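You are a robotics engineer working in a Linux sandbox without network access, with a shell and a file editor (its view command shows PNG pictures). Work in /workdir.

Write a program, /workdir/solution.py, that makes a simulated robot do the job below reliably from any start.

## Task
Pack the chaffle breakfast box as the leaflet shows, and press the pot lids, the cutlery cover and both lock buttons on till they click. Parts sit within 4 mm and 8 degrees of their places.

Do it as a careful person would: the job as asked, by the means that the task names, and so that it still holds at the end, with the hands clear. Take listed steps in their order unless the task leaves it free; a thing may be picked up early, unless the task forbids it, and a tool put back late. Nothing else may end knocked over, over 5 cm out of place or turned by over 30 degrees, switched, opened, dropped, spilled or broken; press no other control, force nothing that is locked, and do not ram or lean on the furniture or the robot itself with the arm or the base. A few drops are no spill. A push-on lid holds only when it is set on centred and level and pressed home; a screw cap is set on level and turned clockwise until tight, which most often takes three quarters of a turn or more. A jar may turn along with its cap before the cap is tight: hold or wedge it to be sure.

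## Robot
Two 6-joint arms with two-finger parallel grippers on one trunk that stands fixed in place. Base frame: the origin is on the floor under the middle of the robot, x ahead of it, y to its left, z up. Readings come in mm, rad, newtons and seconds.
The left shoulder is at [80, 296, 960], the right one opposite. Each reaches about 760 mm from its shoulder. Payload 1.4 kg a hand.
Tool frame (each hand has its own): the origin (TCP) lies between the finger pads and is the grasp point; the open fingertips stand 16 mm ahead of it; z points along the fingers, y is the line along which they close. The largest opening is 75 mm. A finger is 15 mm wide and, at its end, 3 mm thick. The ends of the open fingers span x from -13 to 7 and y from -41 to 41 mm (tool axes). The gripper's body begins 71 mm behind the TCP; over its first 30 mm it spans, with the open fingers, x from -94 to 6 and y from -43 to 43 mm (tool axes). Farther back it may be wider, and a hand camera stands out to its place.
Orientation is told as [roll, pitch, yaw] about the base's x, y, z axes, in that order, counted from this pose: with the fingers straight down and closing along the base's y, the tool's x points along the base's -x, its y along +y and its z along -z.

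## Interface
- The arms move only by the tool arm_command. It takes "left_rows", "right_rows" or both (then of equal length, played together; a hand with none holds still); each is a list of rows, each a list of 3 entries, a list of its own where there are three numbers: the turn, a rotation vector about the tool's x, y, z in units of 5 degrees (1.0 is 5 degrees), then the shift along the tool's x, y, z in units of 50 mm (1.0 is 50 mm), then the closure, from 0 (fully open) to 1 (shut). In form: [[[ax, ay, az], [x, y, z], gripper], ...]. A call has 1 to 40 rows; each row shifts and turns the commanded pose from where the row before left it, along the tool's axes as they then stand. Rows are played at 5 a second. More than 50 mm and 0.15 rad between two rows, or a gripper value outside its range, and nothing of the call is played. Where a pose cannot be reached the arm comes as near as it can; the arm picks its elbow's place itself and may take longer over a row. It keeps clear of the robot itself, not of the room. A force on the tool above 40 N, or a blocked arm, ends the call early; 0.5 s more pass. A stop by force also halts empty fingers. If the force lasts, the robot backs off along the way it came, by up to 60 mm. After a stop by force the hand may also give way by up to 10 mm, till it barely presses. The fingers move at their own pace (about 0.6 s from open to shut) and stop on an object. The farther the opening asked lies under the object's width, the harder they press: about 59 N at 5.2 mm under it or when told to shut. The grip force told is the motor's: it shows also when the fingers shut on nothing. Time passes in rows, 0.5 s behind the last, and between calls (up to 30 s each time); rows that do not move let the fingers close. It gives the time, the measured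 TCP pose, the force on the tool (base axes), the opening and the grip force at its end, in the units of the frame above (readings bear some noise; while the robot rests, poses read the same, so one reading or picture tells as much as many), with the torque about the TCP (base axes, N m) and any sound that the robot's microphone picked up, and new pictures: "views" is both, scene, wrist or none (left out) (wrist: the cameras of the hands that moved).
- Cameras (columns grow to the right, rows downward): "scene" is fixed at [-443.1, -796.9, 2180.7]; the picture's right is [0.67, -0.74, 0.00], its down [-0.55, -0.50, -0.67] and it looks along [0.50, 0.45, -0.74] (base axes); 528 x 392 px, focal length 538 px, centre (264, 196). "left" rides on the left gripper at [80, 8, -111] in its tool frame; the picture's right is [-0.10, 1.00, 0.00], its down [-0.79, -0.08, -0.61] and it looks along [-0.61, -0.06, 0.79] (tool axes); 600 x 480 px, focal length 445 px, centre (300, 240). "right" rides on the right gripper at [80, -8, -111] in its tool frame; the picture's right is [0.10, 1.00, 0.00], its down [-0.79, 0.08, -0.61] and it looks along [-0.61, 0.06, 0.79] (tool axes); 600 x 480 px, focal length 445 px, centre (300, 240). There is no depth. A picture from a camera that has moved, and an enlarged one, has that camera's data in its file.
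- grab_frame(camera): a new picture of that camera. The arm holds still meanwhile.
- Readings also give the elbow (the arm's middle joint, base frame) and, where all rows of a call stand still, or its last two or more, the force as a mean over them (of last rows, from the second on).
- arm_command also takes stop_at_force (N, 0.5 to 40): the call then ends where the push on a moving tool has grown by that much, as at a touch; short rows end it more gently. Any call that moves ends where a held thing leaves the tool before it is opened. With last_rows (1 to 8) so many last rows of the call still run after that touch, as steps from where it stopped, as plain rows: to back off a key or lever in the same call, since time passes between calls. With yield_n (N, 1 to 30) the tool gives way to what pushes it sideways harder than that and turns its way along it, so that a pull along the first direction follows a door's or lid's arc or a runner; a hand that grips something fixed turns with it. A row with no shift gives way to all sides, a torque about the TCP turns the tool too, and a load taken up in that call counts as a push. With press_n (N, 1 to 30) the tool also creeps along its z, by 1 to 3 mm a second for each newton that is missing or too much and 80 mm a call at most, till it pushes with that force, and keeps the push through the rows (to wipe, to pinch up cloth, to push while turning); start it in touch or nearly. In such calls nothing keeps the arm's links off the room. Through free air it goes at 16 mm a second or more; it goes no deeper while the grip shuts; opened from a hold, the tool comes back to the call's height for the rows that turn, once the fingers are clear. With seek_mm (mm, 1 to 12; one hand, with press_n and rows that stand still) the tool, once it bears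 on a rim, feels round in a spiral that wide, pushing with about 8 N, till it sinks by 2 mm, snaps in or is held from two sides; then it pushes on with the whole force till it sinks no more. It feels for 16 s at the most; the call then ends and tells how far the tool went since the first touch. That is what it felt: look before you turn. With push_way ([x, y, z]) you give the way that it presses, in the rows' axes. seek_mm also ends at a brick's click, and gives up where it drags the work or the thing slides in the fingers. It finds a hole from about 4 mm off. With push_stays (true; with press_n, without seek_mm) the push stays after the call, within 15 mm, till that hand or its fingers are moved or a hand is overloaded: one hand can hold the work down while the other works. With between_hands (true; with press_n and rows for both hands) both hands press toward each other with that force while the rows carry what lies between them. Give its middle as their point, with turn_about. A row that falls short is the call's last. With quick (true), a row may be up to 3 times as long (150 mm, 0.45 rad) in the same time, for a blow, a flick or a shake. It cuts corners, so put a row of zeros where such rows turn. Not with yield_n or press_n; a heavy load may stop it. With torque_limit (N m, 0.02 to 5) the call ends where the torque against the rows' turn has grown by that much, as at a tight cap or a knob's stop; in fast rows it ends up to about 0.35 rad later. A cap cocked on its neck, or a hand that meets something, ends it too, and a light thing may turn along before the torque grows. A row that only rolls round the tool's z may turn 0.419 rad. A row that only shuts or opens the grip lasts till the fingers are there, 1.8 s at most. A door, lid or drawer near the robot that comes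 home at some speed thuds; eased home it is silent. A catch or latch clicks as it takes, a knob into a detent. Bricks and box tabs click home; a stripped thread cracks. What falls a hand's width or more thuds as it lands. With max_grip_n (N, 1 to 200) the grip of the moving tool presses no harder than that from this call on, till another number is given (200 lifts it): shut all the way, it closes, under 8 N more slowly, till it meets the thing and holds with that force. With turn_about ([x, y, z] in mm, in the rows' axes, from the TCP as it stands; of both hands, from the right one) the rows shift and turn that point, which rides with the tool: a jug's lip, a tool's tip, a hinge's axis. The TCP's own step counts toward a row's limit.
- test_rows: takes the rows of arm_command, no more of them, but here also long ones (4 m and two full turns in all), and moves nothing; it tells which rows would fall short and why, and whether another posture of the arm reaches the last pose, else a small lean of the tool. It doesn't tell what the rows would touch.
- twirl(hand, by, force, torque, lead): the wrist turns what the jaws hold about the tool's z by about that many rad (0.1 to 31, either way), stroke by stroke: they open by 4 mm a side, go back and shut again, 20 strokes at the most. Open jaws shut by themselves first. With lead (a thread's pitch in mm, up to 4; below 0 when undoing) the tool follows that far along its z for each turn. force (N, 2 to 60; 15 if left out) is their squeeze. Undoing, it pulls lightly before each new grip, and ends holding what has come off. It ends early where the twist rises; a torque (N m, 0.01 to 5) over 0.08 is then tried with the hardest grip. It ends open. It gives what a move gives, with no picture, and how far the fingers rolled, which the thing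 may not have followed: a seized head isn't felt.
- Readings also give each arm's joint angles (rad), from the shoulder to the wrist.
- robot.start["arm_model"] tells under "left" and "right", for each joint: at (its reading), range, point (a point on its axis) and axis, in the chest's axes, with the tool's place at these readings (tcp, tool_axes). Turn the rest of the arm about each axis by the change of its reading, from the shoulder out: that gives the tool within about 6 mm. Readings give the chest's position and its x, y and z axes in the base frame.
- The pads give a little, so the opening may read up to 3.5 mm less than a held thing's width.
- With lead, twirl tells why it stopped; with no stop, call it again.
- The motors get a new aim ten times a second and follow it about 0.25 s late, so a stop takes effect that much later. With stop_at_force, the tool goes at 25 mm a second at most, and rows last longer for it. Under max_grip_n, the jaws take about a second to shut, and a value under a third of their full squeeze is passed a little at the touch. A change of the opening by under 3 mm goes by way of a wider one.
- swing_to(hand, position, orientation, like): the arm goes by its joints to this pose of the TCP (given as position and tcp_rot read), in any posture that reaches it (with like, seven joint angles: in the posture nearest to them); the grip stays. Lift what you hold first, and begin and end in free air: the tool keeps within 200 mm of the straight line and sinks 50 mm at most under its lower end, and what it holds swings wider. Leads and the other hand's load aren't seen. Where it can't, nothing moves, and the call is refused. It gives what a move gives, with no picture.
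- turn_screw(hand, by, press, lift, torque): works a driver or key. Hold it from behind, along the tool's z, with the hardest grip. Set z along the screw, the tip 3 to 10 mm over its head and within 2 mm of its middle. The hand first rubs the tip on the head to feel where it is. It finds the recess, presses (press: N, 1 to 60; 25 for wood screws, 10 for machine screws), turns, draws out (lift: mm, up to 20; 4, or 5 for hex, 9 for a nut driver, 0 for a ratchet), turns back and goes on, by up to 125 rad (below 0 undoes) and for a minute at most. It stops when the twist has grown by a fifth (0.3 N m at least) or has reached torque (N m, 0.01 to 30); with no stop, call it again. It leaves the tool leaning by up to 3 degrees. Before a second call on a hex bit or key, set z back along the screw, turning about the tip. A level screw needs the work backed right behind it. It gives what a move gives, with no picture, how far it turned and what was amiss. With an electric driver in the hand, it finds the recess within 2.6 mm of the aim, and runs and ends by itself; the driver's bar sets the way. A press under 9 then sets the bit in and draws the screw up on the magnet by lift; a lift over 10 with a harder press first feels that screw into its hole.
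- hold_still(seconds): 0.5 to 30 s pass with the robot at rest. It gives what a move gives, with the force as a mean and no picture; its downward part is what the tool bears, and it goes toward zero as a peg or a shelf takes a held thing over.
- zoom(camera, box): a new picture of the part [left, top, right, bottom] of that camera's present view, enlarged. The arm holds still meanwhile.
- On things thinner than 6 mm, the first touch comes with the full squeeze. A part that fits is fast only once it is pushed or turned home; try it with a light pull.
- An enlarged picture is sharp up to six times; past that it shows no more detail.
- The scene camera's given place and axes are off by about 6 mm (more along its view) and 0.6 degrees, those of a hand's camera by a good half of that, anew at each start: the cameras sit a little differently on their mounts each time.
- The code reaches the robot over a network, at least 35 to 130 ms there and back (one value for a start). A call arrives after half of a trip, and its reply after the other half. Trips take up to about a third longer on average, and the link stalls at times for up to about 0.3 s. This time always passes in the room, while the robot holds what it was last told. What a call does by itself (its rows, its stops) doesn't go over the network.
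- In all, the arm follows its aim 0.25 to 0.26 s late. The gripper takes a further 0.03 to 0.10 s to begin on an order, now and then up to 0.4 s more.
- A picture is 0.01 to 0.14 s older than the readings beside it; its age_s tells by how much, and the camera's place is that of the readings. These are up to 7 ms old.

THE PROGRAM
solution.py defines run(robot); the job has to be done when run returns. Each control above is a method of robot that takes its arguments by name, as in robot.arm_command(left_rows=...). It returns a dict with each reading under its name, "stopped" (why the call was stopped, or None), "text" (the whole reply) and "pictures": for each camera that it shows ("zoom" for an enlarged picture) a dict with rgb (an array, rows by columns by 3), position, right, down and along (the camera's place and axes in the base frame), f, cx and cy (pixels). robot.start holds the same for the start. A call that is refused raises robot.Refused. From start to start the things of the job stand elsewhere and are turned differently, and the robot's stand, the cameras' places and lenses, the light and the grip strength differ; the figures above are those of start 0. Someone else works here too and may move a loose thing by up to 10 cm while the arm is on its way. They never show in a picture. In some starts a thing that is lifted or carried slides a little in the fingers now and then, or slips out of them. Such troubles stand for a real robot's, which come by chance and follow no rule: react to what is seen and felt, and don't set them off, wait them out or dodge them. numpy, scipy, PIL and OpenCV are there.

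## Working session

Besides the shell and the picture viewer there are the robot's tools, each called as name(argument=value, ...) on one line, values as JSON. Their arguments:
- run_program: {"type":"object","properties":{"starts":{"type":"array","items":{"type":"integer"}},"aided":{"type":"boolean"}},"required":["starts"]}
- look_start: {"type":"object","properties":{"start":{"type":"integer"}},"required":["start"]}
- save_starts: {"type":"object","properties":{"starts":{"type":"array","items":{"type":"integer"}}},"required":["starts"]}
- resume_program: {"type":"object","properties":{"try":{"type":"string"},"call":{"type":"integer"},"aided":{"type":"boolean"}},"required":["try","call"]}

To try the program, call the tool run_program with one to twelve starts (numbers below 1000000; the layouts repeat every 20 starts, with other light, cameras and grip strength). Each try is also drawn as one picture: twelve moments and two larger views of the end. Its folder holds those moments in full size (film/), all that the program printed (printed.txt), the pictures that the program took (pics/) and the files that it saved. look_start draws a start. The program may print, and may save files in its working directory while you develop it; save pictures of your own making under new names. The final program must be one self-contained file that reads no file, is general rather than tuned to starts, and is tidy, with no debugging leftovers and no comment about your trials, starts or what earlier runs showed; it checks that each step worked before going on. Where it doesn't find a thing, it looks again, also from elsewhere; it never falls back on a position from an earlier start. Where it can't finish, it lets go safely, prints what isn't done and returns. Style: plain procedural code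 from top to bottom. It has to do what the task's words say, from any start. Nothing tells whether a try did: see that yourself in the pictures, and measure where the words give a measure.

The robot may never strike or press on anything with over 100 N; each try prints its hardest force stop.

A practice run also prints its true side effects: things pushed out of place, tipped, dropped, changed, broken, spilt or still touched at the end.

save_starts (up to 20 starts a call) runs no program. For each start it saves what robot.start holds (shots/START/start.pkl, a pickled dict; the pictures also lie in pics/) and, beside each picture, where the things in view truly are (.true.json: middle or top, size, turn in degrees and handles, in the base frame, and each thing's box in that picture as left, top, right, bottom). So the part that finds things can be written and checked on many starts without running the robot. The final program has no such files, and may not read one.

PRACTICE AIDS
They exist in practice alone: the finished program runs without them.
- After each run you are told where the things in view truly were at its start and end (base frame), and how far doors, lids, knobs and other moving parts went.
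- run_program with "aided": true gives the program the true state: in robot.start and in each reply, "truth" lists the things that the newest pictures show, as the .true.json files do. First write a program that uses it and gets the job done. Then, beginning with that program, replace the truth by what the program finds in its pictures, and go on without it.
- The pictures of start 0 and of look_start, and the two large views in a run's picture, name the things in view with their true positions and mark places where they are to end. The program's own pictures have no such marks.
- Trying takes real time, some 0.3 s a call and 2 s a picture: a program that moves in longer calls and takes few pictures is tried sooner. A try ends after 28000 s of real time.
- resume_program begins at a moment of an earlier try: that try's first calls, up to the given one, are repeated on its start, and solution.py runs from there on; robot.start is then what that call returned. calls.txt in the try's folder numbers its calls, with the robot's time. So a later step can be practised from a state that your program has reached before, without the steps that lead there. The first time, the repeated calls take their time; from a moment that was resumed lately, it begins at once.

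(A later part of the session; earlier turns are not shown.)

```bash
cd /workdir; cat src/j_handling.py
```

```text
# ---------------------------------------------------------------- handling a part

SQUEEZE = {'sausage': 25, 'chaffle': 25, 'syrup pot': 35, 'cheese pot': 35}
ENTRY = {'long divider': 58, 'short divider': 58, 'sausage': 9, 'ice pack': 58, 'chaffle': 15, 'syrup pot': 7, 'cheese pot': 7,
         'pot lid': 9, 'lid': 16, 'button': 11, 'fork': 13, 'spoon': 13, 'cover': 10}
PRESSED = ('pot lid', 'button', 'cover')
SNUG = {'ice pack': (0, 2.5)}      # let go along the box's wall, it falls clear of the divider's guide
PRESSING = 18.                     # so far below a touch, the stretched arm presses with a few newtons
NUDGES = np.array(sorted(itertools.product(range(-4, 5), (-1.5, 0, 1.5), range(-5, 3)), key=lambda v: norm(np.multiply(v, [1, 2, 1]))))


def hands_for(pose):
    return [hand for hand in SIDE if norm((pose[:3, 3] - shoulder(hand))[:2]) < 800]


def hover_over(hand, tool, least, maps):
    """The lowest pose, at least so far above a tool pose, in which the hand and its load are clear of everything."""
    tools = shift(z=np.r_[np.arange(least, 135, 8), np.arange(least, 0, -8)]) @ tool
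    q = solve_joints(hand, tools)
    good = np.flatnonzero(joint_room(hand, q) > 0.005)
    if not len(good):
        return links(hand, raised(hand, solve_joints(hand, tool, 0.9999), least))[6]
    return tools[good[np.minimum(headroom(hand, q[good], maps), 4).argmax()]]


def rise(hand, least=HOVER, speed=90.):
    slide(hand, hover_over(hand, tool_pose(hand), least, relief()), speed)


def lower(hand, goal, heights, point=(0, 0, 0)):
    """Goes down by way of heights above a pose until something is in the way; tells how far above the pose it ends.

    Where the tool stays behind, it is asked once more, since that may be the joints' friction alone.
    """
    for height in heights:
        for beyond in (0, 3):
            slide(hand, shift(z=height - beyond) @ goal, 40.)
            left = (apply(tool_pose(hand), [point]) - apply(goal, [point]))[0, 2]
            if left < max(height, -1) + 4.5:
                break
        if left > height + 5.5:
            break
    return left


def press(hand, goal, point, heard):
    """Pushes a point that rides with the tool down, harder and harder, until there has been a new click; tells how high it stays."""
    arm, aside = ARMS[hand], np.zeros(3)
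    for force in (6, 11, 16, 21, 26):
        spot = apply(tool_pose(hand), [point])[0]
        miss = spot - apply(goal, [point])[0]
        aside = aside - 0.5 * miss * [1, 1, 0]
        q = solve_joints(hand, shift(*aside[:2], miss[2]) @ goal)
        if joint_room(hand, q) < 0 or norm(miss[:2]) > 6 or WORLD['heard'] > heard:
            break
        torques = joint_screws(hand, links(hand, q)).T @ np.r_[0, 0, -force, np.cross(spot, [0, 0, -force])]
        aim = np.clip(read_joints(hand, q) + arm['sag'] + torques / STIFFNESS + STICTION * np.tanh(torques / 500), LOW, HIGH)
        if norm((links(hand, aim)[6] - links(hand, arm['q'])[6])[:3, 3]) > 80:
            break
        send(hand, in_rows(hand, [arm['aim'], aim], 0.15), rest=1)
    left = (apply(tool_pose(hand), [point]) - apply(goal, [point]))[0, 2]
    slide(hand, shift(z=1) @ goal)
    return left


def press_home(part):
    """Presses on top of a part with the shut fingertips; tells whether it clicked."""
    top, maps, heard = centre_of(part) + [0, 0, KINDS[part['kind']]['size'][2] / 2], relief(), WORLD['heard']
    tools = screw(RANDOM.normal(size=(2000, 6)) * [0, 0, 0, 0.3, 0.3, 0]) @ about(2, RANDOM.uniform(0, 2 * np.pi, 2000)) @ about(1, np.pi)
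    tools = shift(*top) @ tools @ shift(z=-FINGERTIP)
    marks = {hand: rate(hand, shift(z=8) @ tools, 0., 0., maps, HOVER) for hand in SIDE}
    hand = max(marks, key=lambda h: marks[h].max())
    if not np.isfinite(marks[hand].max()):
        return False
    tool, tip = tools[marks[hand].argmax()], (0, 0, FINGERTIP)
    grip(hand, 0)
    travel(hand, solve_joints(hand, hover_over(hand, tool, 25, maps)), maps)
    settle(hand, shift(z=6) @ tool, 1., 4, point=tip)
    lower(hand, tool, (-3,), tip)
    press(hand, tool, tip, heard)
    rise(hand)
    return WORLD['heard'] > heard


def attach(hand, part, grips, grasp):
    """Notes that a hand holds a part; of the turns that leave the part alike, it is taken to be upright to the hand."""
    grasps = grasp @ KINDS[part['kind']]['alike']
    part.update(hand=hand, on=None, grasp=grasps[grasps[:, 2, 2].round(3).argmin()], which=grips['which'][0], width=grips['width'][0], seen=False)
    ARMS[hand]['part'] = part


def let_go(hand, spare):
    """Opens the fingers so much wider than their part; where something is in their way, they ease off from it."""
    part = ARMS[hand]['part']
    update_held()
    grip(hand, part['width'] + spare)
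    if ARMS[hand]['opening'] < min(part['width'] + spare, FULL_OPENING) - 1.2:
        grip(hand, ARMS[hand]['opening'] - 1)
    ARMS[hand]['part'] = part['hand'] = None


def in_hand(part):
    """The grip in which a part is held, as a table of one."""
    return dict(which=np.array([part['which']]), grip=inverse(part['grasp'])[None], width=np.array([part['width']]), mark=np.zeros(1))


def feels(hand, width):
    """Whether the shut fingers have something of about this width between them."""
    return ARMS[hand]['opening'] > max(width - 8, 0.9)


def check_hold(part):
    """Gives the part up for lost unless it is felt between the fingers."""
    hand = part['hand']
    if not feels(hand, part['width']):
        let_go(hand, 15)
        part['lost'] = True
        raise Setback(f'the {part["kind"]} is not in the {hand} hand')


def last_look(hand, part, tool, maps):
    """Finds a part anew from close to a tool pose; returns what leads from the hand's computed pose to its true one.

    A fair fit is trusted only after the part has been looked for from elsewhere.
    """
    views, base = [look_ahead(hand, part, hover_over(hand, tool, HOVER, maps), maps)], part.get('on')
    loose = 1.5 if part['pose'][2, 3] > TABLE + 1.5 and not base or part['kind'] in ('chaffle', 'sausage') else 0.5
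    warps, supports = observe(views, bearers(base) + [(part, resting(part, 3, 3, loose))])
    part['doubted'] = not part.get('doubted') and not supports[-1] > (0.55 if base or part['kind'] in ('box', 'cheese pot') else 0.72)
    if part['doubted'] or supports[-1] < 0.42:
        lowest(part)['lost'] = part['lost'] = True
        raise Setback(f'the {part["kind"]} is not where it was')
    return warps[hand]


def tip_in(hand, part, pose, grips, maps):
    """Closes slanting fingers while they draw back, so that a part tips about its foot and comes to lie between them.

    The pose is the part's as the arm reckons. Returns the tool's new pose, its pose on the part and the slant that is left;
    none if there is no room.
    """
    name, start, count = part['kind'], tool_pose(hand), 2000
    moves = RANDOM.normal(size=(count, 6)) * [8, 0, 10, 0.1, 0.2, 0.1] * RANDOM.choice([0.3, 1], (count, 1))
    tools, poses, along = start @ screw(moves * [0, 0, 0, 1, 1, 1]), np.tile(np.eye(4), (count, 1, 1)), grips['grip'][0, 0, 3]
    across = tools[:, :3, 1] * np.sign(start[:3, 1] @ pose[:3, 1])
    level = unit(np.cross(across, [0, 0, 1]))
    poses[:, :3] = np.stack([level, across, np.cross(level, across), apply(pose, [[along, 0, 0]]) - along * level], -1)
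    poses[:, 2, 3] += abs(across[:, 2]) * grips['width'][0] / 2
    tools[:, :3, 3] = apply(poses, [grips['grip'][0, :3, 3]])[:, 0] + moves[:, :3] @ start[:3, :3].T
    held = shape_grips(name, np.zeros(count, int), inverse(poses) @ tools)
    tools = poses @ held['grip']
    marks = held['mark'] + np.minimum(backing(name, held['grip']), 45) / 10 - norm(unscrew(inverse(start) @ tools) / [40, 40, 40, 0.4, 0.4, 0.4])
    marks[(comfort(hand, tools) < 0.05) | (clearance(tools, held['width'], maps) < 2)] = -np.inf
    if not np.isfinite(marks.max()):
        return None
    grip(hand, ARMS[hand]['opening'], 15)
    for _ in range(2):
        with contextlib.suppress(Setback):
            slide(hand, tools[marks.argmax()], 25., closing=max((1 - ARMS[hand]['closure']) * FULL_OPENING - grips['width'][0] - 6, 0))
    return tools[marks.argmax()], held['grip'][marks.argmax()], np.zeros(6)


def grab(hand, part, grips):
    """Brings the fingers round a part, after a last look at it, and shuts them; returns the part's pose in the hand."""
    name, maps = part['kind'], relief()
    tool, opening = (v[0, 0] for v in taking(part, maps)['tools'](grips, grips['take']))
    on_part, before, width, span = inverse(part['pose']) @ tool, centre_of(part), grips['width'][0], grips['span'][0]
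    grip(hand, opening)
    warp = last_look(hand, part, tool, maps)
    nudges, maps = on_part @ shift(*NUDGES.T * (1 if KINDS[name]['size'][2] > 40 else 0.3)), relief()
    serves = (comfort(hand, inverse(warp) @ part['pose'] @ nudges) > 0) & (clearance(part['pose'] @ nudges, np.full(len(nudges), opening), maps) > 0)
    if not serves.any() or norm(centre_of(part) - before) > 25:
        raise Setback(f'the {name} has shifted')
    on_part = nudges[serves.argmax()]
    goal = inverse(warp) @ part['pose'] @ on_part
    hover = hover_over(hand, goal, HOVER, maps)
    if norm(unscrew(inverse(tool_pose(hand)) @ hover) * [1, 1, 1, 100, 100, 100]) > 10:
        travel(hand, solve_joints(hand, hover), maps)
    depth = max(apply(part['pose'], KINDS[name]['hull'])[:, 2].max() - apply(goal, fingers(opening))[:, 2].min(), 0)
    if settle(hand, shift(z=min(depth + 4, HOVER)) @ goal, 1.2, 3)[2] > 6 or lower(hand, goal, np.linspace(depth, 0, int(depth / 14) + 2)[1:]) > 5:
        ARMS[hand]['shunned'].append(goal)
        slide(hand, hover)
        check_around(part)
        raise Setback(f'the fingers met something beside the {name}')
    settle(hand, goal, 1., 3, 30.)
    turn = unscrew(inverse(grips['grip'][0]) @ grips['tool'][0])
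    if name in ('chaffle', 'ice pack') and abs(goal[2, 1]) > 0.25 and part['pose'][2, 2] > 0.98 and not part.get('on'):
        goal, on_part, turn = tip_in(hand, part, goal @ inverse(on_part), grips, relief([part])) or (goal, on_part, turn)
    grip(hand, 0, min(SQUEEZE.get(name, 200), 200 if grips['sound'][0] else 15))
    turn = turn * np.clip((span - ARMS[hand]['opening']) / max(span - width - 2, 0.1), 0, 1)
    grasp = screw(unscrew(inverse(tool_pose(hand)) @ goal) * [1, 0, 1, 0, 1, 0]) @ screw(turn) @ inverse(on_part)
    pushed = lowest(part) if lowest(part)['kind'] == 'stand' else part
    follow(pushed, upright(tool_pose(hand) @ grasp @ inverse(part['pose']), centre_of(part)) @ pushed['pose'])
    if not feels(hand, width) or ARMS[hand]['opening'] > span + (2.5 if grips['sound'][0] else 5):
        ARMS[hand]['shunned'].append(goal)
        grip(hand, opening)
        raise Setback(f'the fingers did not shut on the {name}')
    attach(hand, part, grips, grasp)
    return grasp


def upright(move, point):
    """What is left of a move if a point keeps its height and only turns about the vertical count."""
    return shift(*apply(move, [point])[0, :2], 0) @ about(2, unscrew(move)[5]) @ shift(*-point[:2], 0)


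def lift_out(hand, part, sound):
    """Lifts a part that has been grabbed. One that has to turn into the fingers is held lightly until it hangs free."""
    if not sound:
        slide(hand, hover_over(hand, tool_pose(hand), 30 if 'divider' in part['kind'] else 12, [WORLD['fixtures']]), 30.)
        grip(hand, 0, SQUEEZE.get(part['kind'], 40))
    rise(hand, HOVER if sound else 25, 60.)
    check_hold(part)
    part['seen'] = find_in_hand(part, [take(hand)])


def drag(hand, tool, load, pose):
    """Draws what the hand holds over the table, which brings a load to a pose, and lets go."""
    handle = ARMS[hand]['part']
    before = handle['pose']
    try:
        slide(hand, shift(z=1) @ tool, 45.)
        settle(hand, tool, 1.5, 2, 30.)
    finally:
        let_go(hand, 12)
        handle['pose'] = before
        follow(load, pose)
    rise(hand)


def overturn(stand, most):
    """By what angle the stand is turned farther than so many degrees from its place."""
    turn = heading(inverse(stand['place']) @ stand['pose'])
    return turn - np.clip(turn, -most * DEG, most * DEG)


def stand_move(hand, stand, part, most):
    """The best pose to which the hand can draw the stand by the divider that it holds, and the tool's pose there.

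    It brings a part within easier reach, and leaves the stand near its place and turned by so many degrees at most.
    """
    handle, middle, start = ARMS[hand]['part'], centre_of(stand)[:2], tool_pose(hand)
    ahead, turn = RANDOM.uniform([0, -1], [1, 1], (2500, 2)).T * RANDOM.choice([0.4, 1], 2500)
    ahead[:100], turn[0] = 0, 0
    across = stand['pose'][:2, 1] * np.sign(stand['pose'][:2, 1] @ (shoulder(hand)[:2] - middle))
    ways = (about(2, 0.3 * turn)[:, :2, :2] @ across) * 45 * ahead[:, None]
    moves = shift(*(middle + ways).T, 0) @ about(2, 0.6 * turn) @ shift(*-middle, 0)
    away, strayed = (moves @ part['pose'])[:, :2, 3] - shoulder(hand)[:2], unscrew(inverse(stand['place']) @ moves @ stand['pose'])
    askew = np.arccos(np.minimum(abs((unit(away) * (moves @ part['pose'])[:, :2, 0]).sum(1)), 1))
    worth = -np.maximum(norm(away), 490) / 25 - 2 * askew * np.clip((norm(away) - 500) / 80, 0, 1) - 0.2 * abs(turn)
    worth -= np.maximum(norm(strayed[:, :2]) - 38, 0) + np.maximum(abs(strayed[:, 5]) / DEG - most, 0)
    cloud, maps = with_riders(stand)['cloud'], relief([stand, *riders(stand)])
    for share in (1, 0.75, 0.5, 0.25):
        some = np.flatnonzero(np.isfinite(worth))
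        between = start @ screw(share * unscrew(inverse(start) @ moves[some] @ start))
        free = above(shift(z=3) @ between @ inverse(start) @ stand['pose'], cloud, maps[1]) > 0
        free &= (comfort(hand, between) > 0) & (comfort(hand, shift(z=HOVER * (share == 1)) @ between) > 0)
        free[free] = clearance(shift(z=2) @ between[free], np.full(free.sum(), handle['width'] + 12 * (share == 1)), maps) > 0
        worth[some[~free]] = -np.inf
    move = moves[worth.argmax()]
    return move @ stand['pose'], move @ start


def fetch(part):
    """Turns the stand with a far divider toward the arm and draws it nearer."""
    stand, maps = part['on'], relief()
    options = [(hand, handle, picks(hand, handle, maps)) for handle in riders(stand) for hand in hands_for(handle['pose'])]
    hand, handle, grips = max(options, key=lambda option: top_mark(option[2]))
    if not len(grips['mark']):
        raise Setback(f'no hand can get hold of the {part["kind"]}')
    grab(hand, handle, some_of(grips, [0]))
    handle['on'] = stand
    if ARMS[hand]['opening'] < grips['width'][0] + 3:
        grip(hand, 0)
    pose, tool = stand_move(hand, stand, part, 22 + abs(overturn(stand, 22)) / DEG)
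    drag(hand, tool, stand, pose)
    look_for(stand)


def leaning_tools(away, count):
    """Tool poses that lean the way the arm reaches, with the lowest of the shut fingertips at the origin."""
    yaw, lean, roll = RANDOM.uniform([-0.6, 0.3, -2.1], [0.6, 1.3, 2.1], (count, 3)).T
    tools = about(2, np.arctan2(away[1], away[0]) + yaw) @ about(1, -lean) @ about(2, roll) @ about(1, np.pi)
    tips = apply(tools, finger_corners(1, FINGER[:1]))
    return shift(*-tips[..., :2].mean(1).T, -tips[..., 2].min(1)) @ tools


def sweeps(part, away, count=30000):
    """Strokes through the end of a part, which swing that end toward the arm."""
    tools, points = leaning_tools(away, count), apply(part['pose'], KINDS[part['kind']]['hull'])
    beyond, gap, height, course = RANDOM.uniform([4, 9, 3, 0.3], [20, 22, 28, 0.8], (count, 4)).T
    ahead, top = unit(tools[:, :2, 2]), points[:, 2].max() - TABLE
    sideways = ahead[:, ::-1] * [-1, 1] * RANDOM.choice([-1, 1], (count, 1))
    corners = points[((sideways - 0.3 * ahead) @ points[:, :2].T).argmin(1), :2]
    ways = np.cos(course)[:, None] * sideways - np.sin(course)[:, None] * ahead
    tools = shift(*(corners + beyond[:, None] * ahead - gap[:, None] * ways).T, TABLE + height) @ tools
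    touch, lever = (height - beyond * tools[:, 2, 2] / norm(tools[:, :2, 2])) / top, (centre_of(part)[:2] - corners) @ away
    worth = np.minimum(beyond, 14) / 3 - 5 * touch - 3 * ways @ away + np.minimum(lever, 5) / 6 - 6
    serves = (touch < 0.75) & ((tools[:, :2, 0] * sideways).sum(1) > -0.05) & (ways @ away < -0.2)
    return dict(tool=tools, way=np.c_[ways * (gap + 80)[:, None], 0 * gap], push=0 * gap, gain=0 * gap + 5 * (1 - (part['pose'][:2, 0] @ away) ** 2),
                mark=np.where(serves, worth, -np.inf))


def excess(poses):
    """By how many mm a lying part is too far for a grip; it may be farther where it lies along the arm's reach."""
    aways = [poses[..., :2, 3] - shoulder(hand)[:2] for hand in SIDE]
    return np.min([norm(away) - 510 - 130 * (unit(away) * poses[..., :2, 0]).sum(-1) ** 2 for away in aways], 0)


def pulls(part, away, count=40000):
    """Strokes that hook the fingertips over the far edge of a part and draw it toward the arm; one that stands tips over that way."""
    tools, heights, middle = leaning_tools(away, count), np.zeros(MAP_SIZE, np.float32), part['pose'] @ shift(*KINDS[part['kind']]['middle'])
    stamp(heights, solids_of([part]))
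    aside, beyond, course, length = RANDOM.uniform([-12, 8, -0.7, 40], [12, 26, 0.7, 170], (count, 4)).T
    ahead, stands = unit(tools[:, :2, 2]), middle[2, 2] > 0.9
    spots = middle[:2, 3] + aside[:, None] * ahead[:, ::-1] * [-1, 1]
    inside = (heights[cells(spots[:, None] + np.arange(50)[:, None] * ahead[:, None])] > heights.max() - 4).sum(1)
    ways = -(about(2, course)[:, :2, :2] @ ahead[..., None])[..., 0] * (60 if stands else length[:, None])
    gain = 12 * abs(unit(ways) @ middle[:2, 1]) if stands else (excess(middle) - excess(shift(*ways.T, 0) @ middle)) / 15
    worth = np.minimum(beyond, 20) / 3 - 8 * tools[:, 2, 2] - abs(aside) / 8 - 5 * course ** 2 - 8
    return dict(tool=shift(*(spots + (inside + beyond)[:, None] * ahead).T, heights.max() + 4) @ tools, way=np.c_[ways, 0 * course],
                push=np.full(count, PRESSING + 4), gain=gain, mark=np.where(inside > 0, worth, -np.inf))


def best_stroke(hand, part, away):
    """The stroke that brings a part nearest, cut short where something is in the way."""
    strokes, maps, options = together(pulls(part, away), sweeps(part, away)), relief([part]), []
    strokes['mark'] = rate(hand, strokes['tool'], 0., strokes['mark'], relief(), 25)
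    strokes, lanes = best_of(strokes), np.where(WORLD['table'], maps[1], 2 * TABLE)
    for share in np.linspace(0.1, 1, 10):
        moves = shift(*strokes['way'].T * share)
        tools, poses = moves @ strokes['tool'], shift(z=4) @ moves @ part['pose']
        free = (comfort(hand, tools) > 0) & (clearance(shift(z=-strokes['push'] / 5) @ tools, np.zeros(len(tools)), maps) > 0)
        strokes = some_of(strokes, free & ((above(poses, KINDS[part['kind']]['cloud'], lanes) > 0) | (norm(moves[:, :3, 3]) < 35)))
        options.append({**strokes, 'way': strokes['way'] * share, 'mark': strokes['mark'] + strokes['gain'] * share})
    options = together(*options)
    return best_of(some_of(options, norm(options['way']) > 30), 1)


def draw_near(part):
    """Brings a part that is too far for a grip nearer, with a stroke of the shut fingertips."""
    hand = min(SIDE, key=lambda h: norm(centre_of(part) - shoulder(h)))
    away, before, maps = unit((centre_of(part) - shoulder(hand))[:2]), centre_of(part), relief()
    stroke = best_stroke(hand, part, away)
    if not len(stroke['mark']):
        raise Setback(f'no hand can get at the {part["kind"]}')
    tool, way, push = stroke['tool'][0], stroke['way'][0], -stroke['push'][0] * np.r_[0.35 * away, 1]
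    grip(hand, 0)
    warp = last_look(hand, part, tool, maps)
    tool = inverse(warp) @ shift(*centre_of(part) - before) @ tool
    travel(hand, solve_joints(hand, hover_over(hand, tool, 25, maps)), maps)
    settle(hand, tool, 1.5, 3, point=(0, 0, FINGERTIP))
    part['lost'] = True
    for move in (push, way + push, way + push * [1, 1, 0] - 8 * unit(way) + [0, 0, 4]):
        slide(hand, shift(*move) @ tool, 30.)
    rise(hand, 60)
    follow(part, shift(*0.7 * way) @ part['pose'])
    look_for(part)
    part['lost'] = False


def turn_back(hand, part):
    """Turns the stand back toward its place by its last divider, and lifts that out."""
    stand, grips = part['on'], picks(hand, part, relief())
    maps, middle = relief([stand, part]), centre_of(stand)[:2]
    for share in (1, 0.8, 0.5, 0.25):
        tools = shift(*middle, 0) @ about(2, -share * overturn(stand, 24)) @ shift(*-middle, 0) @ part['pose'] @ grips['grip']
        grips = best_of({**grips, 'mark': grips['mark'] + 3 * (comfort(hand, tools) > 0.1) * (clearance(tools, grips['width'] + 12, maps) > 0)})
    grab(hand, part, some_of(grips, [0]))
    stand['pose'], tool = stand_move(hand, stand, part, 24)
    slide(hand, shift(z=1) @ tool, 45.)
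    settle(hand, tool, 1.5, 2, 30.)
    lift_out(hand, part, grips['sound'][0])


def hand_over(part, plan):
    """Passes a part to the other hand."""
    giver, name, grips = part['hand'], part['kind'], plan['taken']
    taker, maps, width, back = OTHER[giver], relief(), grips['width'][0], backing(name, grips['grip'][0])
    grip(taker, width + 18)
    travel(giver, solve_joints(giver, plan['pose'] @ inverse(part['grasp'])), maps)
    travel(taker, solve_joints(taker, plan['pose'] @ grips['grip'][0] @ shift(z=-back - 30)), maps, rest=1)
    views, before = [take(giver), take(taker)], inverse(part['grasp'])
    check_hold(part)
    find_in_hand(part, views)
    warps, _ = observe(views, [(part, gripped(part))])
    if norm(unscrew(part['grasp'] @ before) * [1, 1, 1, 30, 30, 30]) > 6:
        raise Setback(f'the {name} has slid in the fingers')
    goal = inverse(warps[taker]) @ warps[giver] @ part['pose'] @ grips['grip'][0]
    there = all(norm(settle(taker, goal @ shift(z=-way), 1.2, 4, 40.)) < 4 for way in (back, 0))
    if there:
        grip(taker, 0, SQUEEZE.get(name, 200))
    if not there or not feels(taker, width) or ARMS[taker]['opening'] > width + 5:
        grip(taker, width + 18)
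        withdraw(taker, back + 30)
        raise Setback(f'the {taker} hand did not get the {name}')
    back = backing(name, inverse(part['grasp']))
    let_go(giver, 14)
    attach(taker, part, grips, inverse(grips['grip'][0]))
    withdraw(giver, back + 30)
    travel(giver, home(giver), maps)
    check_hold(part)


def withdraw(hand, way):
    """Goes back along the fingers, so far or as far as the arm can."""
    tools = tool_pose(hand) @ shift(z=-np.arange(way, 0, -5))
    slide(hand, tools[(joint_room(hand, solve_joints(hand, tools)) > 0).argmax()], 80.)


def way_down(part, task):
    """The best way of setting a part down as it is held, in a table that is empty if there is none."""
    best = with_task(part['hand'], in_hand(part), task, more=6)
    if len(best['mark']):
        best = together(best, with_task(part['hand'], in_hand(part), task, best['leave'], more=4))
    return best_of(best, 1)


def look_at_both(hand, part, busy):
    """Pictures of a part from both hands; if it is held, also of where it will be at the given joint angles."""
    update_held()
    cloud = KINDS[part['kind']]['cloud']
    cloud = cloud[::len(cloud) // 20 + 1]
    spots = np.vstack([apply(links(hand, q)[6] @ part['grasp'], cloud) for q in busy] if part['hand'] else [apply(part['pose'], cloud)])
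    return watch(OTHER[hand], spots + [0, 0, 1], busy, around(part)) + [take(hand)]


def set_down(part, task, way, base=None):
    """Sets a held part down: into a seat on a base, or on the table."""
    hand, name = part['hand'], part['kind']
    pose, drop = task['poses'](way)[0], task['drop'](way)[0]
    seat = inverse(base['pose']) @ pose if base else pose
    entry = max(ENTRY[name] if base else 0, drop)
    maps, heard = relief(), WORLD['heard']
    tool = shift(z=drop) @ pose @ inverse(part['grasp'])
    travel(hand, solve_joints(hand, hover_over(hand, tool, max(task['lift'] - drop, 10), maps)), maps, rest=1)
    for attempt in range(6):
        before = inverse(part['grasp'])
        both = base or attempt or not part['seen']
        views = look_at_both(hand, part, [true_joints(hand), solve_joints(hand, tool)]) if both else [take(hand)]
        check_hold(part)
        part['seen'] = find_in_hand(part, views, 0.85 if attempt else 0.7)
        if not part['seen'] and base and attempt:
            part['astray'] = True
            raise Setback(f'the {name} is not to be seen in the hand')
        warps, supports = observe(views, bearers(base) + [(part, gripped(part))])
        if base and np.max(supports[:2 if base['kind'] == 'lid' else 1]) < 0.4:
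            WORLD['box']['lost'] = True
            raise Setback('the box is not where it was')
        slid = norm(unscrew(part['grasp'] @ before) * [1, 1, 1, 40, 40, 40]) > 5
        goal = inverse(warps[hand]) @ (base['pose'] if base else np.eye(4)) @ seat @ inverse(part['grasp'])
        if comfort(hand, shift(z=drop) @ goal) < 0 or slid and not np.isfinite(task['judge'](hand, in_hand(part), way)).all():
            raise Setback(f'the {name} has slid in the fingers')
        goal = shift(*RANDOM.normal(size=2) * 0.4 * max(attempt - 1, 0)) @ goal
        point = apply(part['grasp'], [KINDS[name]['middle']])[0]
        off = (apply(tool_pose(hand), [point]) - apply(goal, [point]))[0]
        if base and norm(off[:2]) > 2.5 and off[2] > entry + 8:
            settle(hand, shift(z=off[2]) @ goal, 2., 3, 50., point)
        settle(hand, shift(z=entry + 4) @ goal, 0.6 if base else 2., 9, 50., point)
        end = drop if drop > 0.5 else -3.5
        heights = [h for h in (entry - 2, entry - 7, *np.linspace(entry - 7, end, int(entry / 16) + 2)[1:-1]) if h > end + 2] + [end]
        left = lower(hand, goal, heights, point)
        if name in PRESSED and base and (left < entry - 4 or attempt):
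            left = press(hand, goal, point, heard) - 1
        if left < (drop + 3 if base else 7) or WORLD['heard'] > heard and name in PRESSED:
            break
        slide(hand, hover_over(hand, goal, max(entry + 10, left + 10, task['lift']), maps))
        if attempt and not base and part['seen']:
            stamp(WORLD['fixtures'], moved(pose, [solid(block(-25, 25, -25, 25, 0, left))]))
            raise Setback(f'something is in the way of the {name}')
    else:
        rise(hand, 10)
        raise Setback(f'the {name} does not go in')
    if name in SNUG and base:
        settle(hand, shift(*base['pose'][:2, :2] @ SNUG[name], drop) @ goal, 1., 2, 25., point)
    elif drop <= 0.5 and not (name in PRESSED and base):
        slide(hand, shift(z=(tool_pose(hand) - goal)[2, 3]) @ goal)
    let_go(hand, RELEASE.get(name, 4) if base else 10)
    part.update(pose=(base['pose'] if base else np.eye(4)) @ seat, on=base, seat=seat, clicked=WORLD['heard'] > heard)
    rise(hand, 40)
```

```bash
cd /workdir; cat /tmp/reg.py; cat /tmp/a4.py; sed -n 1,120p src/e_vision.py
```

```text
import sys; sys.path.insert(0,'/workdir/dev')
from u import *
import u, drv, glob, re
def first(d):
    out=[]
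    with open(d+'/views.pkl','rb') as f:
        try:
            while not out or out[-1]['tag']!='work': out.append(pickle.load(f))
        except EOFError: return out
    return out[:-1]
def cases():
    seen=set()
    for d in sorted(glob.glob('/workdir/runs/0[2-9]*_start*'),reverse=True):
        s=int(d.split('start')[1]); 
        if s in seen or not os.path.exists(d+'/log.txt'): continue
        m=re.search(r'^ *([\d.]+) c\d+ p\d+ === CHECKPOINT step 0',open(d+'/log.txt').read(),re.M)
        if not m or not os.path.exists('/workdir/ck/%d_%s.ck'%(s,m[1])): continue
        seen.add(s); yield d,s,'/workdir/ck/%d_%s.ck'%(s,m[1])
def load(d,ck):
    reset(); drv.restore(ck)
    for h,a in ARMS.items(): set_errors(h,a['errors'])
    E=first(d)
    # the survey starts after both arms went home: the last picture of the box calibration precedes a gap
    n=len(E); ks=[min([k for k,_,_ in s[3]]+[99]) for s in SIGHTINGS]
    firstspot=max(k for k in range(len(SPOTS)) if norm((SPOTS[k]-WORLD['box']['pose'])[:2,3])<3 and abs(SPOTS[k][2,3]-740)<1)
    sur=[s for s in SIGHTINGS if any(k>firstspot for k,_,_ in s[3])]
    idx=[i for i,e in enumerate(E) if any(s[0]==e['hand'] and norm(s[1]-e['states'][e['hand']][0])<1e-6 for s in sur)]
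    return [view_of(e) for e in E[min(idx):max(idx)+1]]
if __name__=='__main__':
    import collections; R=collections.defaultdict(list); N=collections.Counter()
    for d,s,ck in cases():
        try: V=load(d,ck)
        except ValueError: continue
        line='%d(%d) '%(s,len(V))
        for p in PARTS:
            if p['pose'] is None: continue
            c=credit(KINDS[p["kind"]],p["pose"],V,standing([p])); R[p["kind"]].append(c); N[min(len(best_views(V,centre_of(p),6)),6)]+=1
            if c<0.6 and p['kind'] not in('box','stand','rack','board'): line+='%s %.2f[%d] '%(p['kind'],c,len(best_views(V,centre_of(p),6)))
        print(line,flush=True)
    for k,v in R.items(): print(k,np.percentile(v,[0,5,25,50,100]).round(2))
    print(sorted(N.items()))
import sys; sys.path.insert(0,'/tmp')
from reg import *
for d,s,ck in cases():
    if s!=30: continue
    V=load(d,ck); low,high=table_corners()
    PARTS[:]=[p for p in PARTS if p['kind'] not in('spoon','chaffle','sausage','pot lid','button')]
    shape=KINDS['spoon']
    for seed in seeds(shape,V,low-40,high+40,14,True):
        pose,mark=fit_at(shape,seed[0],V,standing(),True)
        print(seed[0][:2,3].round(),None if pose is None else (pose[:2,3].round(),round(credit(shape,pose,V,standing()),2)),round(mark,2))
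    ims=crops(V,(352,-448,745),90,colour='orange',n=3)+crops(V,(719,86,760),90,colour='orange',n=3)
    cv2.imwrite('/tmp/m.png',np.vstack([np.hstack(ims[i:i+6]) for i in (0,6)])[...,::-1])

# ---------------------------------------------------------------- seeing

def colour_tables():
    a, b, light = np.meshgrid((np.arange(192) - 96) / 48, (np.arange(192) - 120) / 48, 3 + np.arange(16) / 6, indexing='ij')
    hue, strength = (np.arctan2(-b, a) / DEG + 60) % 360 - 60, np.hypot(a, b)

    def within(v, low, high, soft):
        return np.clip(np.minimum(v - low, high - v) / soft + 0.5, 0, 1)
    tables = {name: within(hue, h0, h1, 5) * within(np.log(strength + 0.05), np.log(max(s0 + 0.05, 1e-3)), np.log(s1 + 0.05), 0.2)
              * within(light, l0, 9, 0.3) for name, (h0, h1, s0, s1, l0) in COLOURS.items()}
    for name in ('white', 'pale', 'table'):
        tables[name][(light > 5.4) & (strength < 0.3)] = name != 'table'
    return {name: table.astype(np.float32).ravel() for name, table in tables.items()}


COLOUR_TABLES = colour_tables()


def colour_cast(casts, chroma):
    """The table's colour as a camera shows it: the bluest of the greys, taken over that camera's first pictures."""
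    usual = np.array([-0.09, 0.06])
    greys = chroma[norm(chroma - usual) < 0.28]
    if len(greys) > 2000 and len(casts) < 25:
        table = greys[np.argsort(greys[:, 0] - greys[:, 1])[600:601]]
        for _ in range(7):
            table = greys[norm(greys - table.mean(0)) < 0.07]
        if len(table) > 2000:
            casts.append(table.mean(0))
    return np.median(casts or [usual], 0)


def make_view(hand, picture):
    """A picture with its camera's pose, its colour codes and what of the robot stands in it."""
    arm = ARMS[hand]
    rgb = picture['rgb'].astype(np.float32)
    logs = np.log(cv2.GaussianBlur(rgb, (0, 0), 0.9) + 10)
    a, b, light = logs[..., 0] - logs[..., 1], logs[..., 2] - logs[..., 1], logs @ np.float32([0.33, 0.34, 0.33])
    cast = colour_cast(arm['casts'], np.stack([a, b], -1)[::4, ::4][abs(light[::4, ::4] - 4.85) < 0.5])
    i, j, k = (np.clip(v + 0.5, 0, n - 1).astype(np.int32) for v, n in
               (((a - cast[0]) * 48 + 96, 192), ((b - cast[1]) * 48 + 120, 192), ((light - 3) * 6, 16)))
    view = dict(hand=hand, soft=cv2.GaussianBlur(np.sqrt(rgb + 4) * 512, (0, 0), 0.7).astype(np.int16), codes=(i * 192 + j) * 16 + k,
                f=picture['f'], centre=np.array([picture['cx'], picture['cy']]) - 0.5,
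                states={h: (a['q'].copy(), a['slack'].copy(), a['opening']) for h, a in ARMS.items()})
    return pose_view(view)


def spread_at(pose, mm, degrees):
    """The covariance, in the base frame, of shifts and of turns about a pose's origin."""
    return adjoint(pose) @ np.linalg.inv(weights(mm, mm, mm, degrees, degrees, degrees)) @ adjoint(pose).T


def pose_view(view):
    """Sets a view's pose, and the robot in it, by the present calibration."""
    view['robot'] = []
    for hand, (q, slack, opening) in view['states'].items():
        frames = links(hand, q + error_terms(hand, q, slack) @ ARMS[hand]['errors'][6:30])
        view['robot'] += arm_solids(hand, frames, opening, hand != view['hand'])
        if hand == view['hand']:
            view['pose'] = frames[6] @ mount(hand)
    view['slop'] = spread_at(view['pose'] @ shift(z=150), 0.7, 0.15)
    view['free'] = np.pad(1 - paint(view, view['robot']), 1)
    return view


def take(hand):
    return make_view(hand, read(WORLD['robot'].grab_frame(camera=hand))['pictures'][hand])


def colour_map(view, colour):
    return COLOUR_TABLES[colour][view['codes']]


def lookup(image, u):
    """The values of the pixels nearest to places in an image."""
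    rows, columns = image.shape[:2]
    return image[np.clip(u[..., 1] + 0.5, 0, rows - 1).astype(int), np.clip(u[..., 0] + 0.5, 0, columns - 1).astype(int)]


def pixels(view, points):
    """Where points in the camera's frame appear."""
    return points[..., :2] / np.maximum(points[..., 2:], 1) * view['f'] + view['centre']


def paint(view, solids):
    """The mask of the pixels that solids cover."""
    mask = np.zeros(view['codes'].shape, np.uint8)
    back = inverse(view['pose'])
    for _, corners in solids:
        X = apply(back, corners)
        ahead, behind = X[X[:, 2] >= 20], X[X[:, 2] < 20]
        if len(ahead):
            t = (ahead[:, None, 2:] - 20) / (ahead[:, None, 2:] - behind[:, 2:])
            X = np.vstack([ahead, (ahead[:, None] + t * (behind - ahead[:, None])).reshape(-1, 3)])
            cv2.fillConvexPoly(mask, cv2.convexHull(pixels(view, X).round().astype(np.int32)), 1)
    return mask


def solids_of(parts):
    return [s for p in parts for s in moved(p['pose'], KINDS[p['kind']]['solids'])]


def outline(view, pose, shape, blockers, spacing=5):
    """Visible points of a part's outlines: place on the part, normal in the picture, colour."""
    M = inverse(view['pose']) @ pose
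    found = []
    for corners, colour in shape['outlines']:
        X = apply(M, corners)
        if X[:, 2].min() < 15:
            continue
        u = pixels(view, X)
        start = cv2.convexHull(u.astype(np.float32), returnPoints=False)[:, 0]
        end = np.roll(start, -1)
        side = u[end] - u[start]
        length = norm(side) + 1e-9
        done = np.r_[0, np.cumsum(length)]
        s = np.arange(spacing / 2, done[-1], spacing)
        k = np.searchsorted(done, s) - 1
        t, near, far = (s - done[k]) / length[k], X[start[k], 2], X[end[k], 2]
        t = t * near / (t * near + (1 - t) * far)
```

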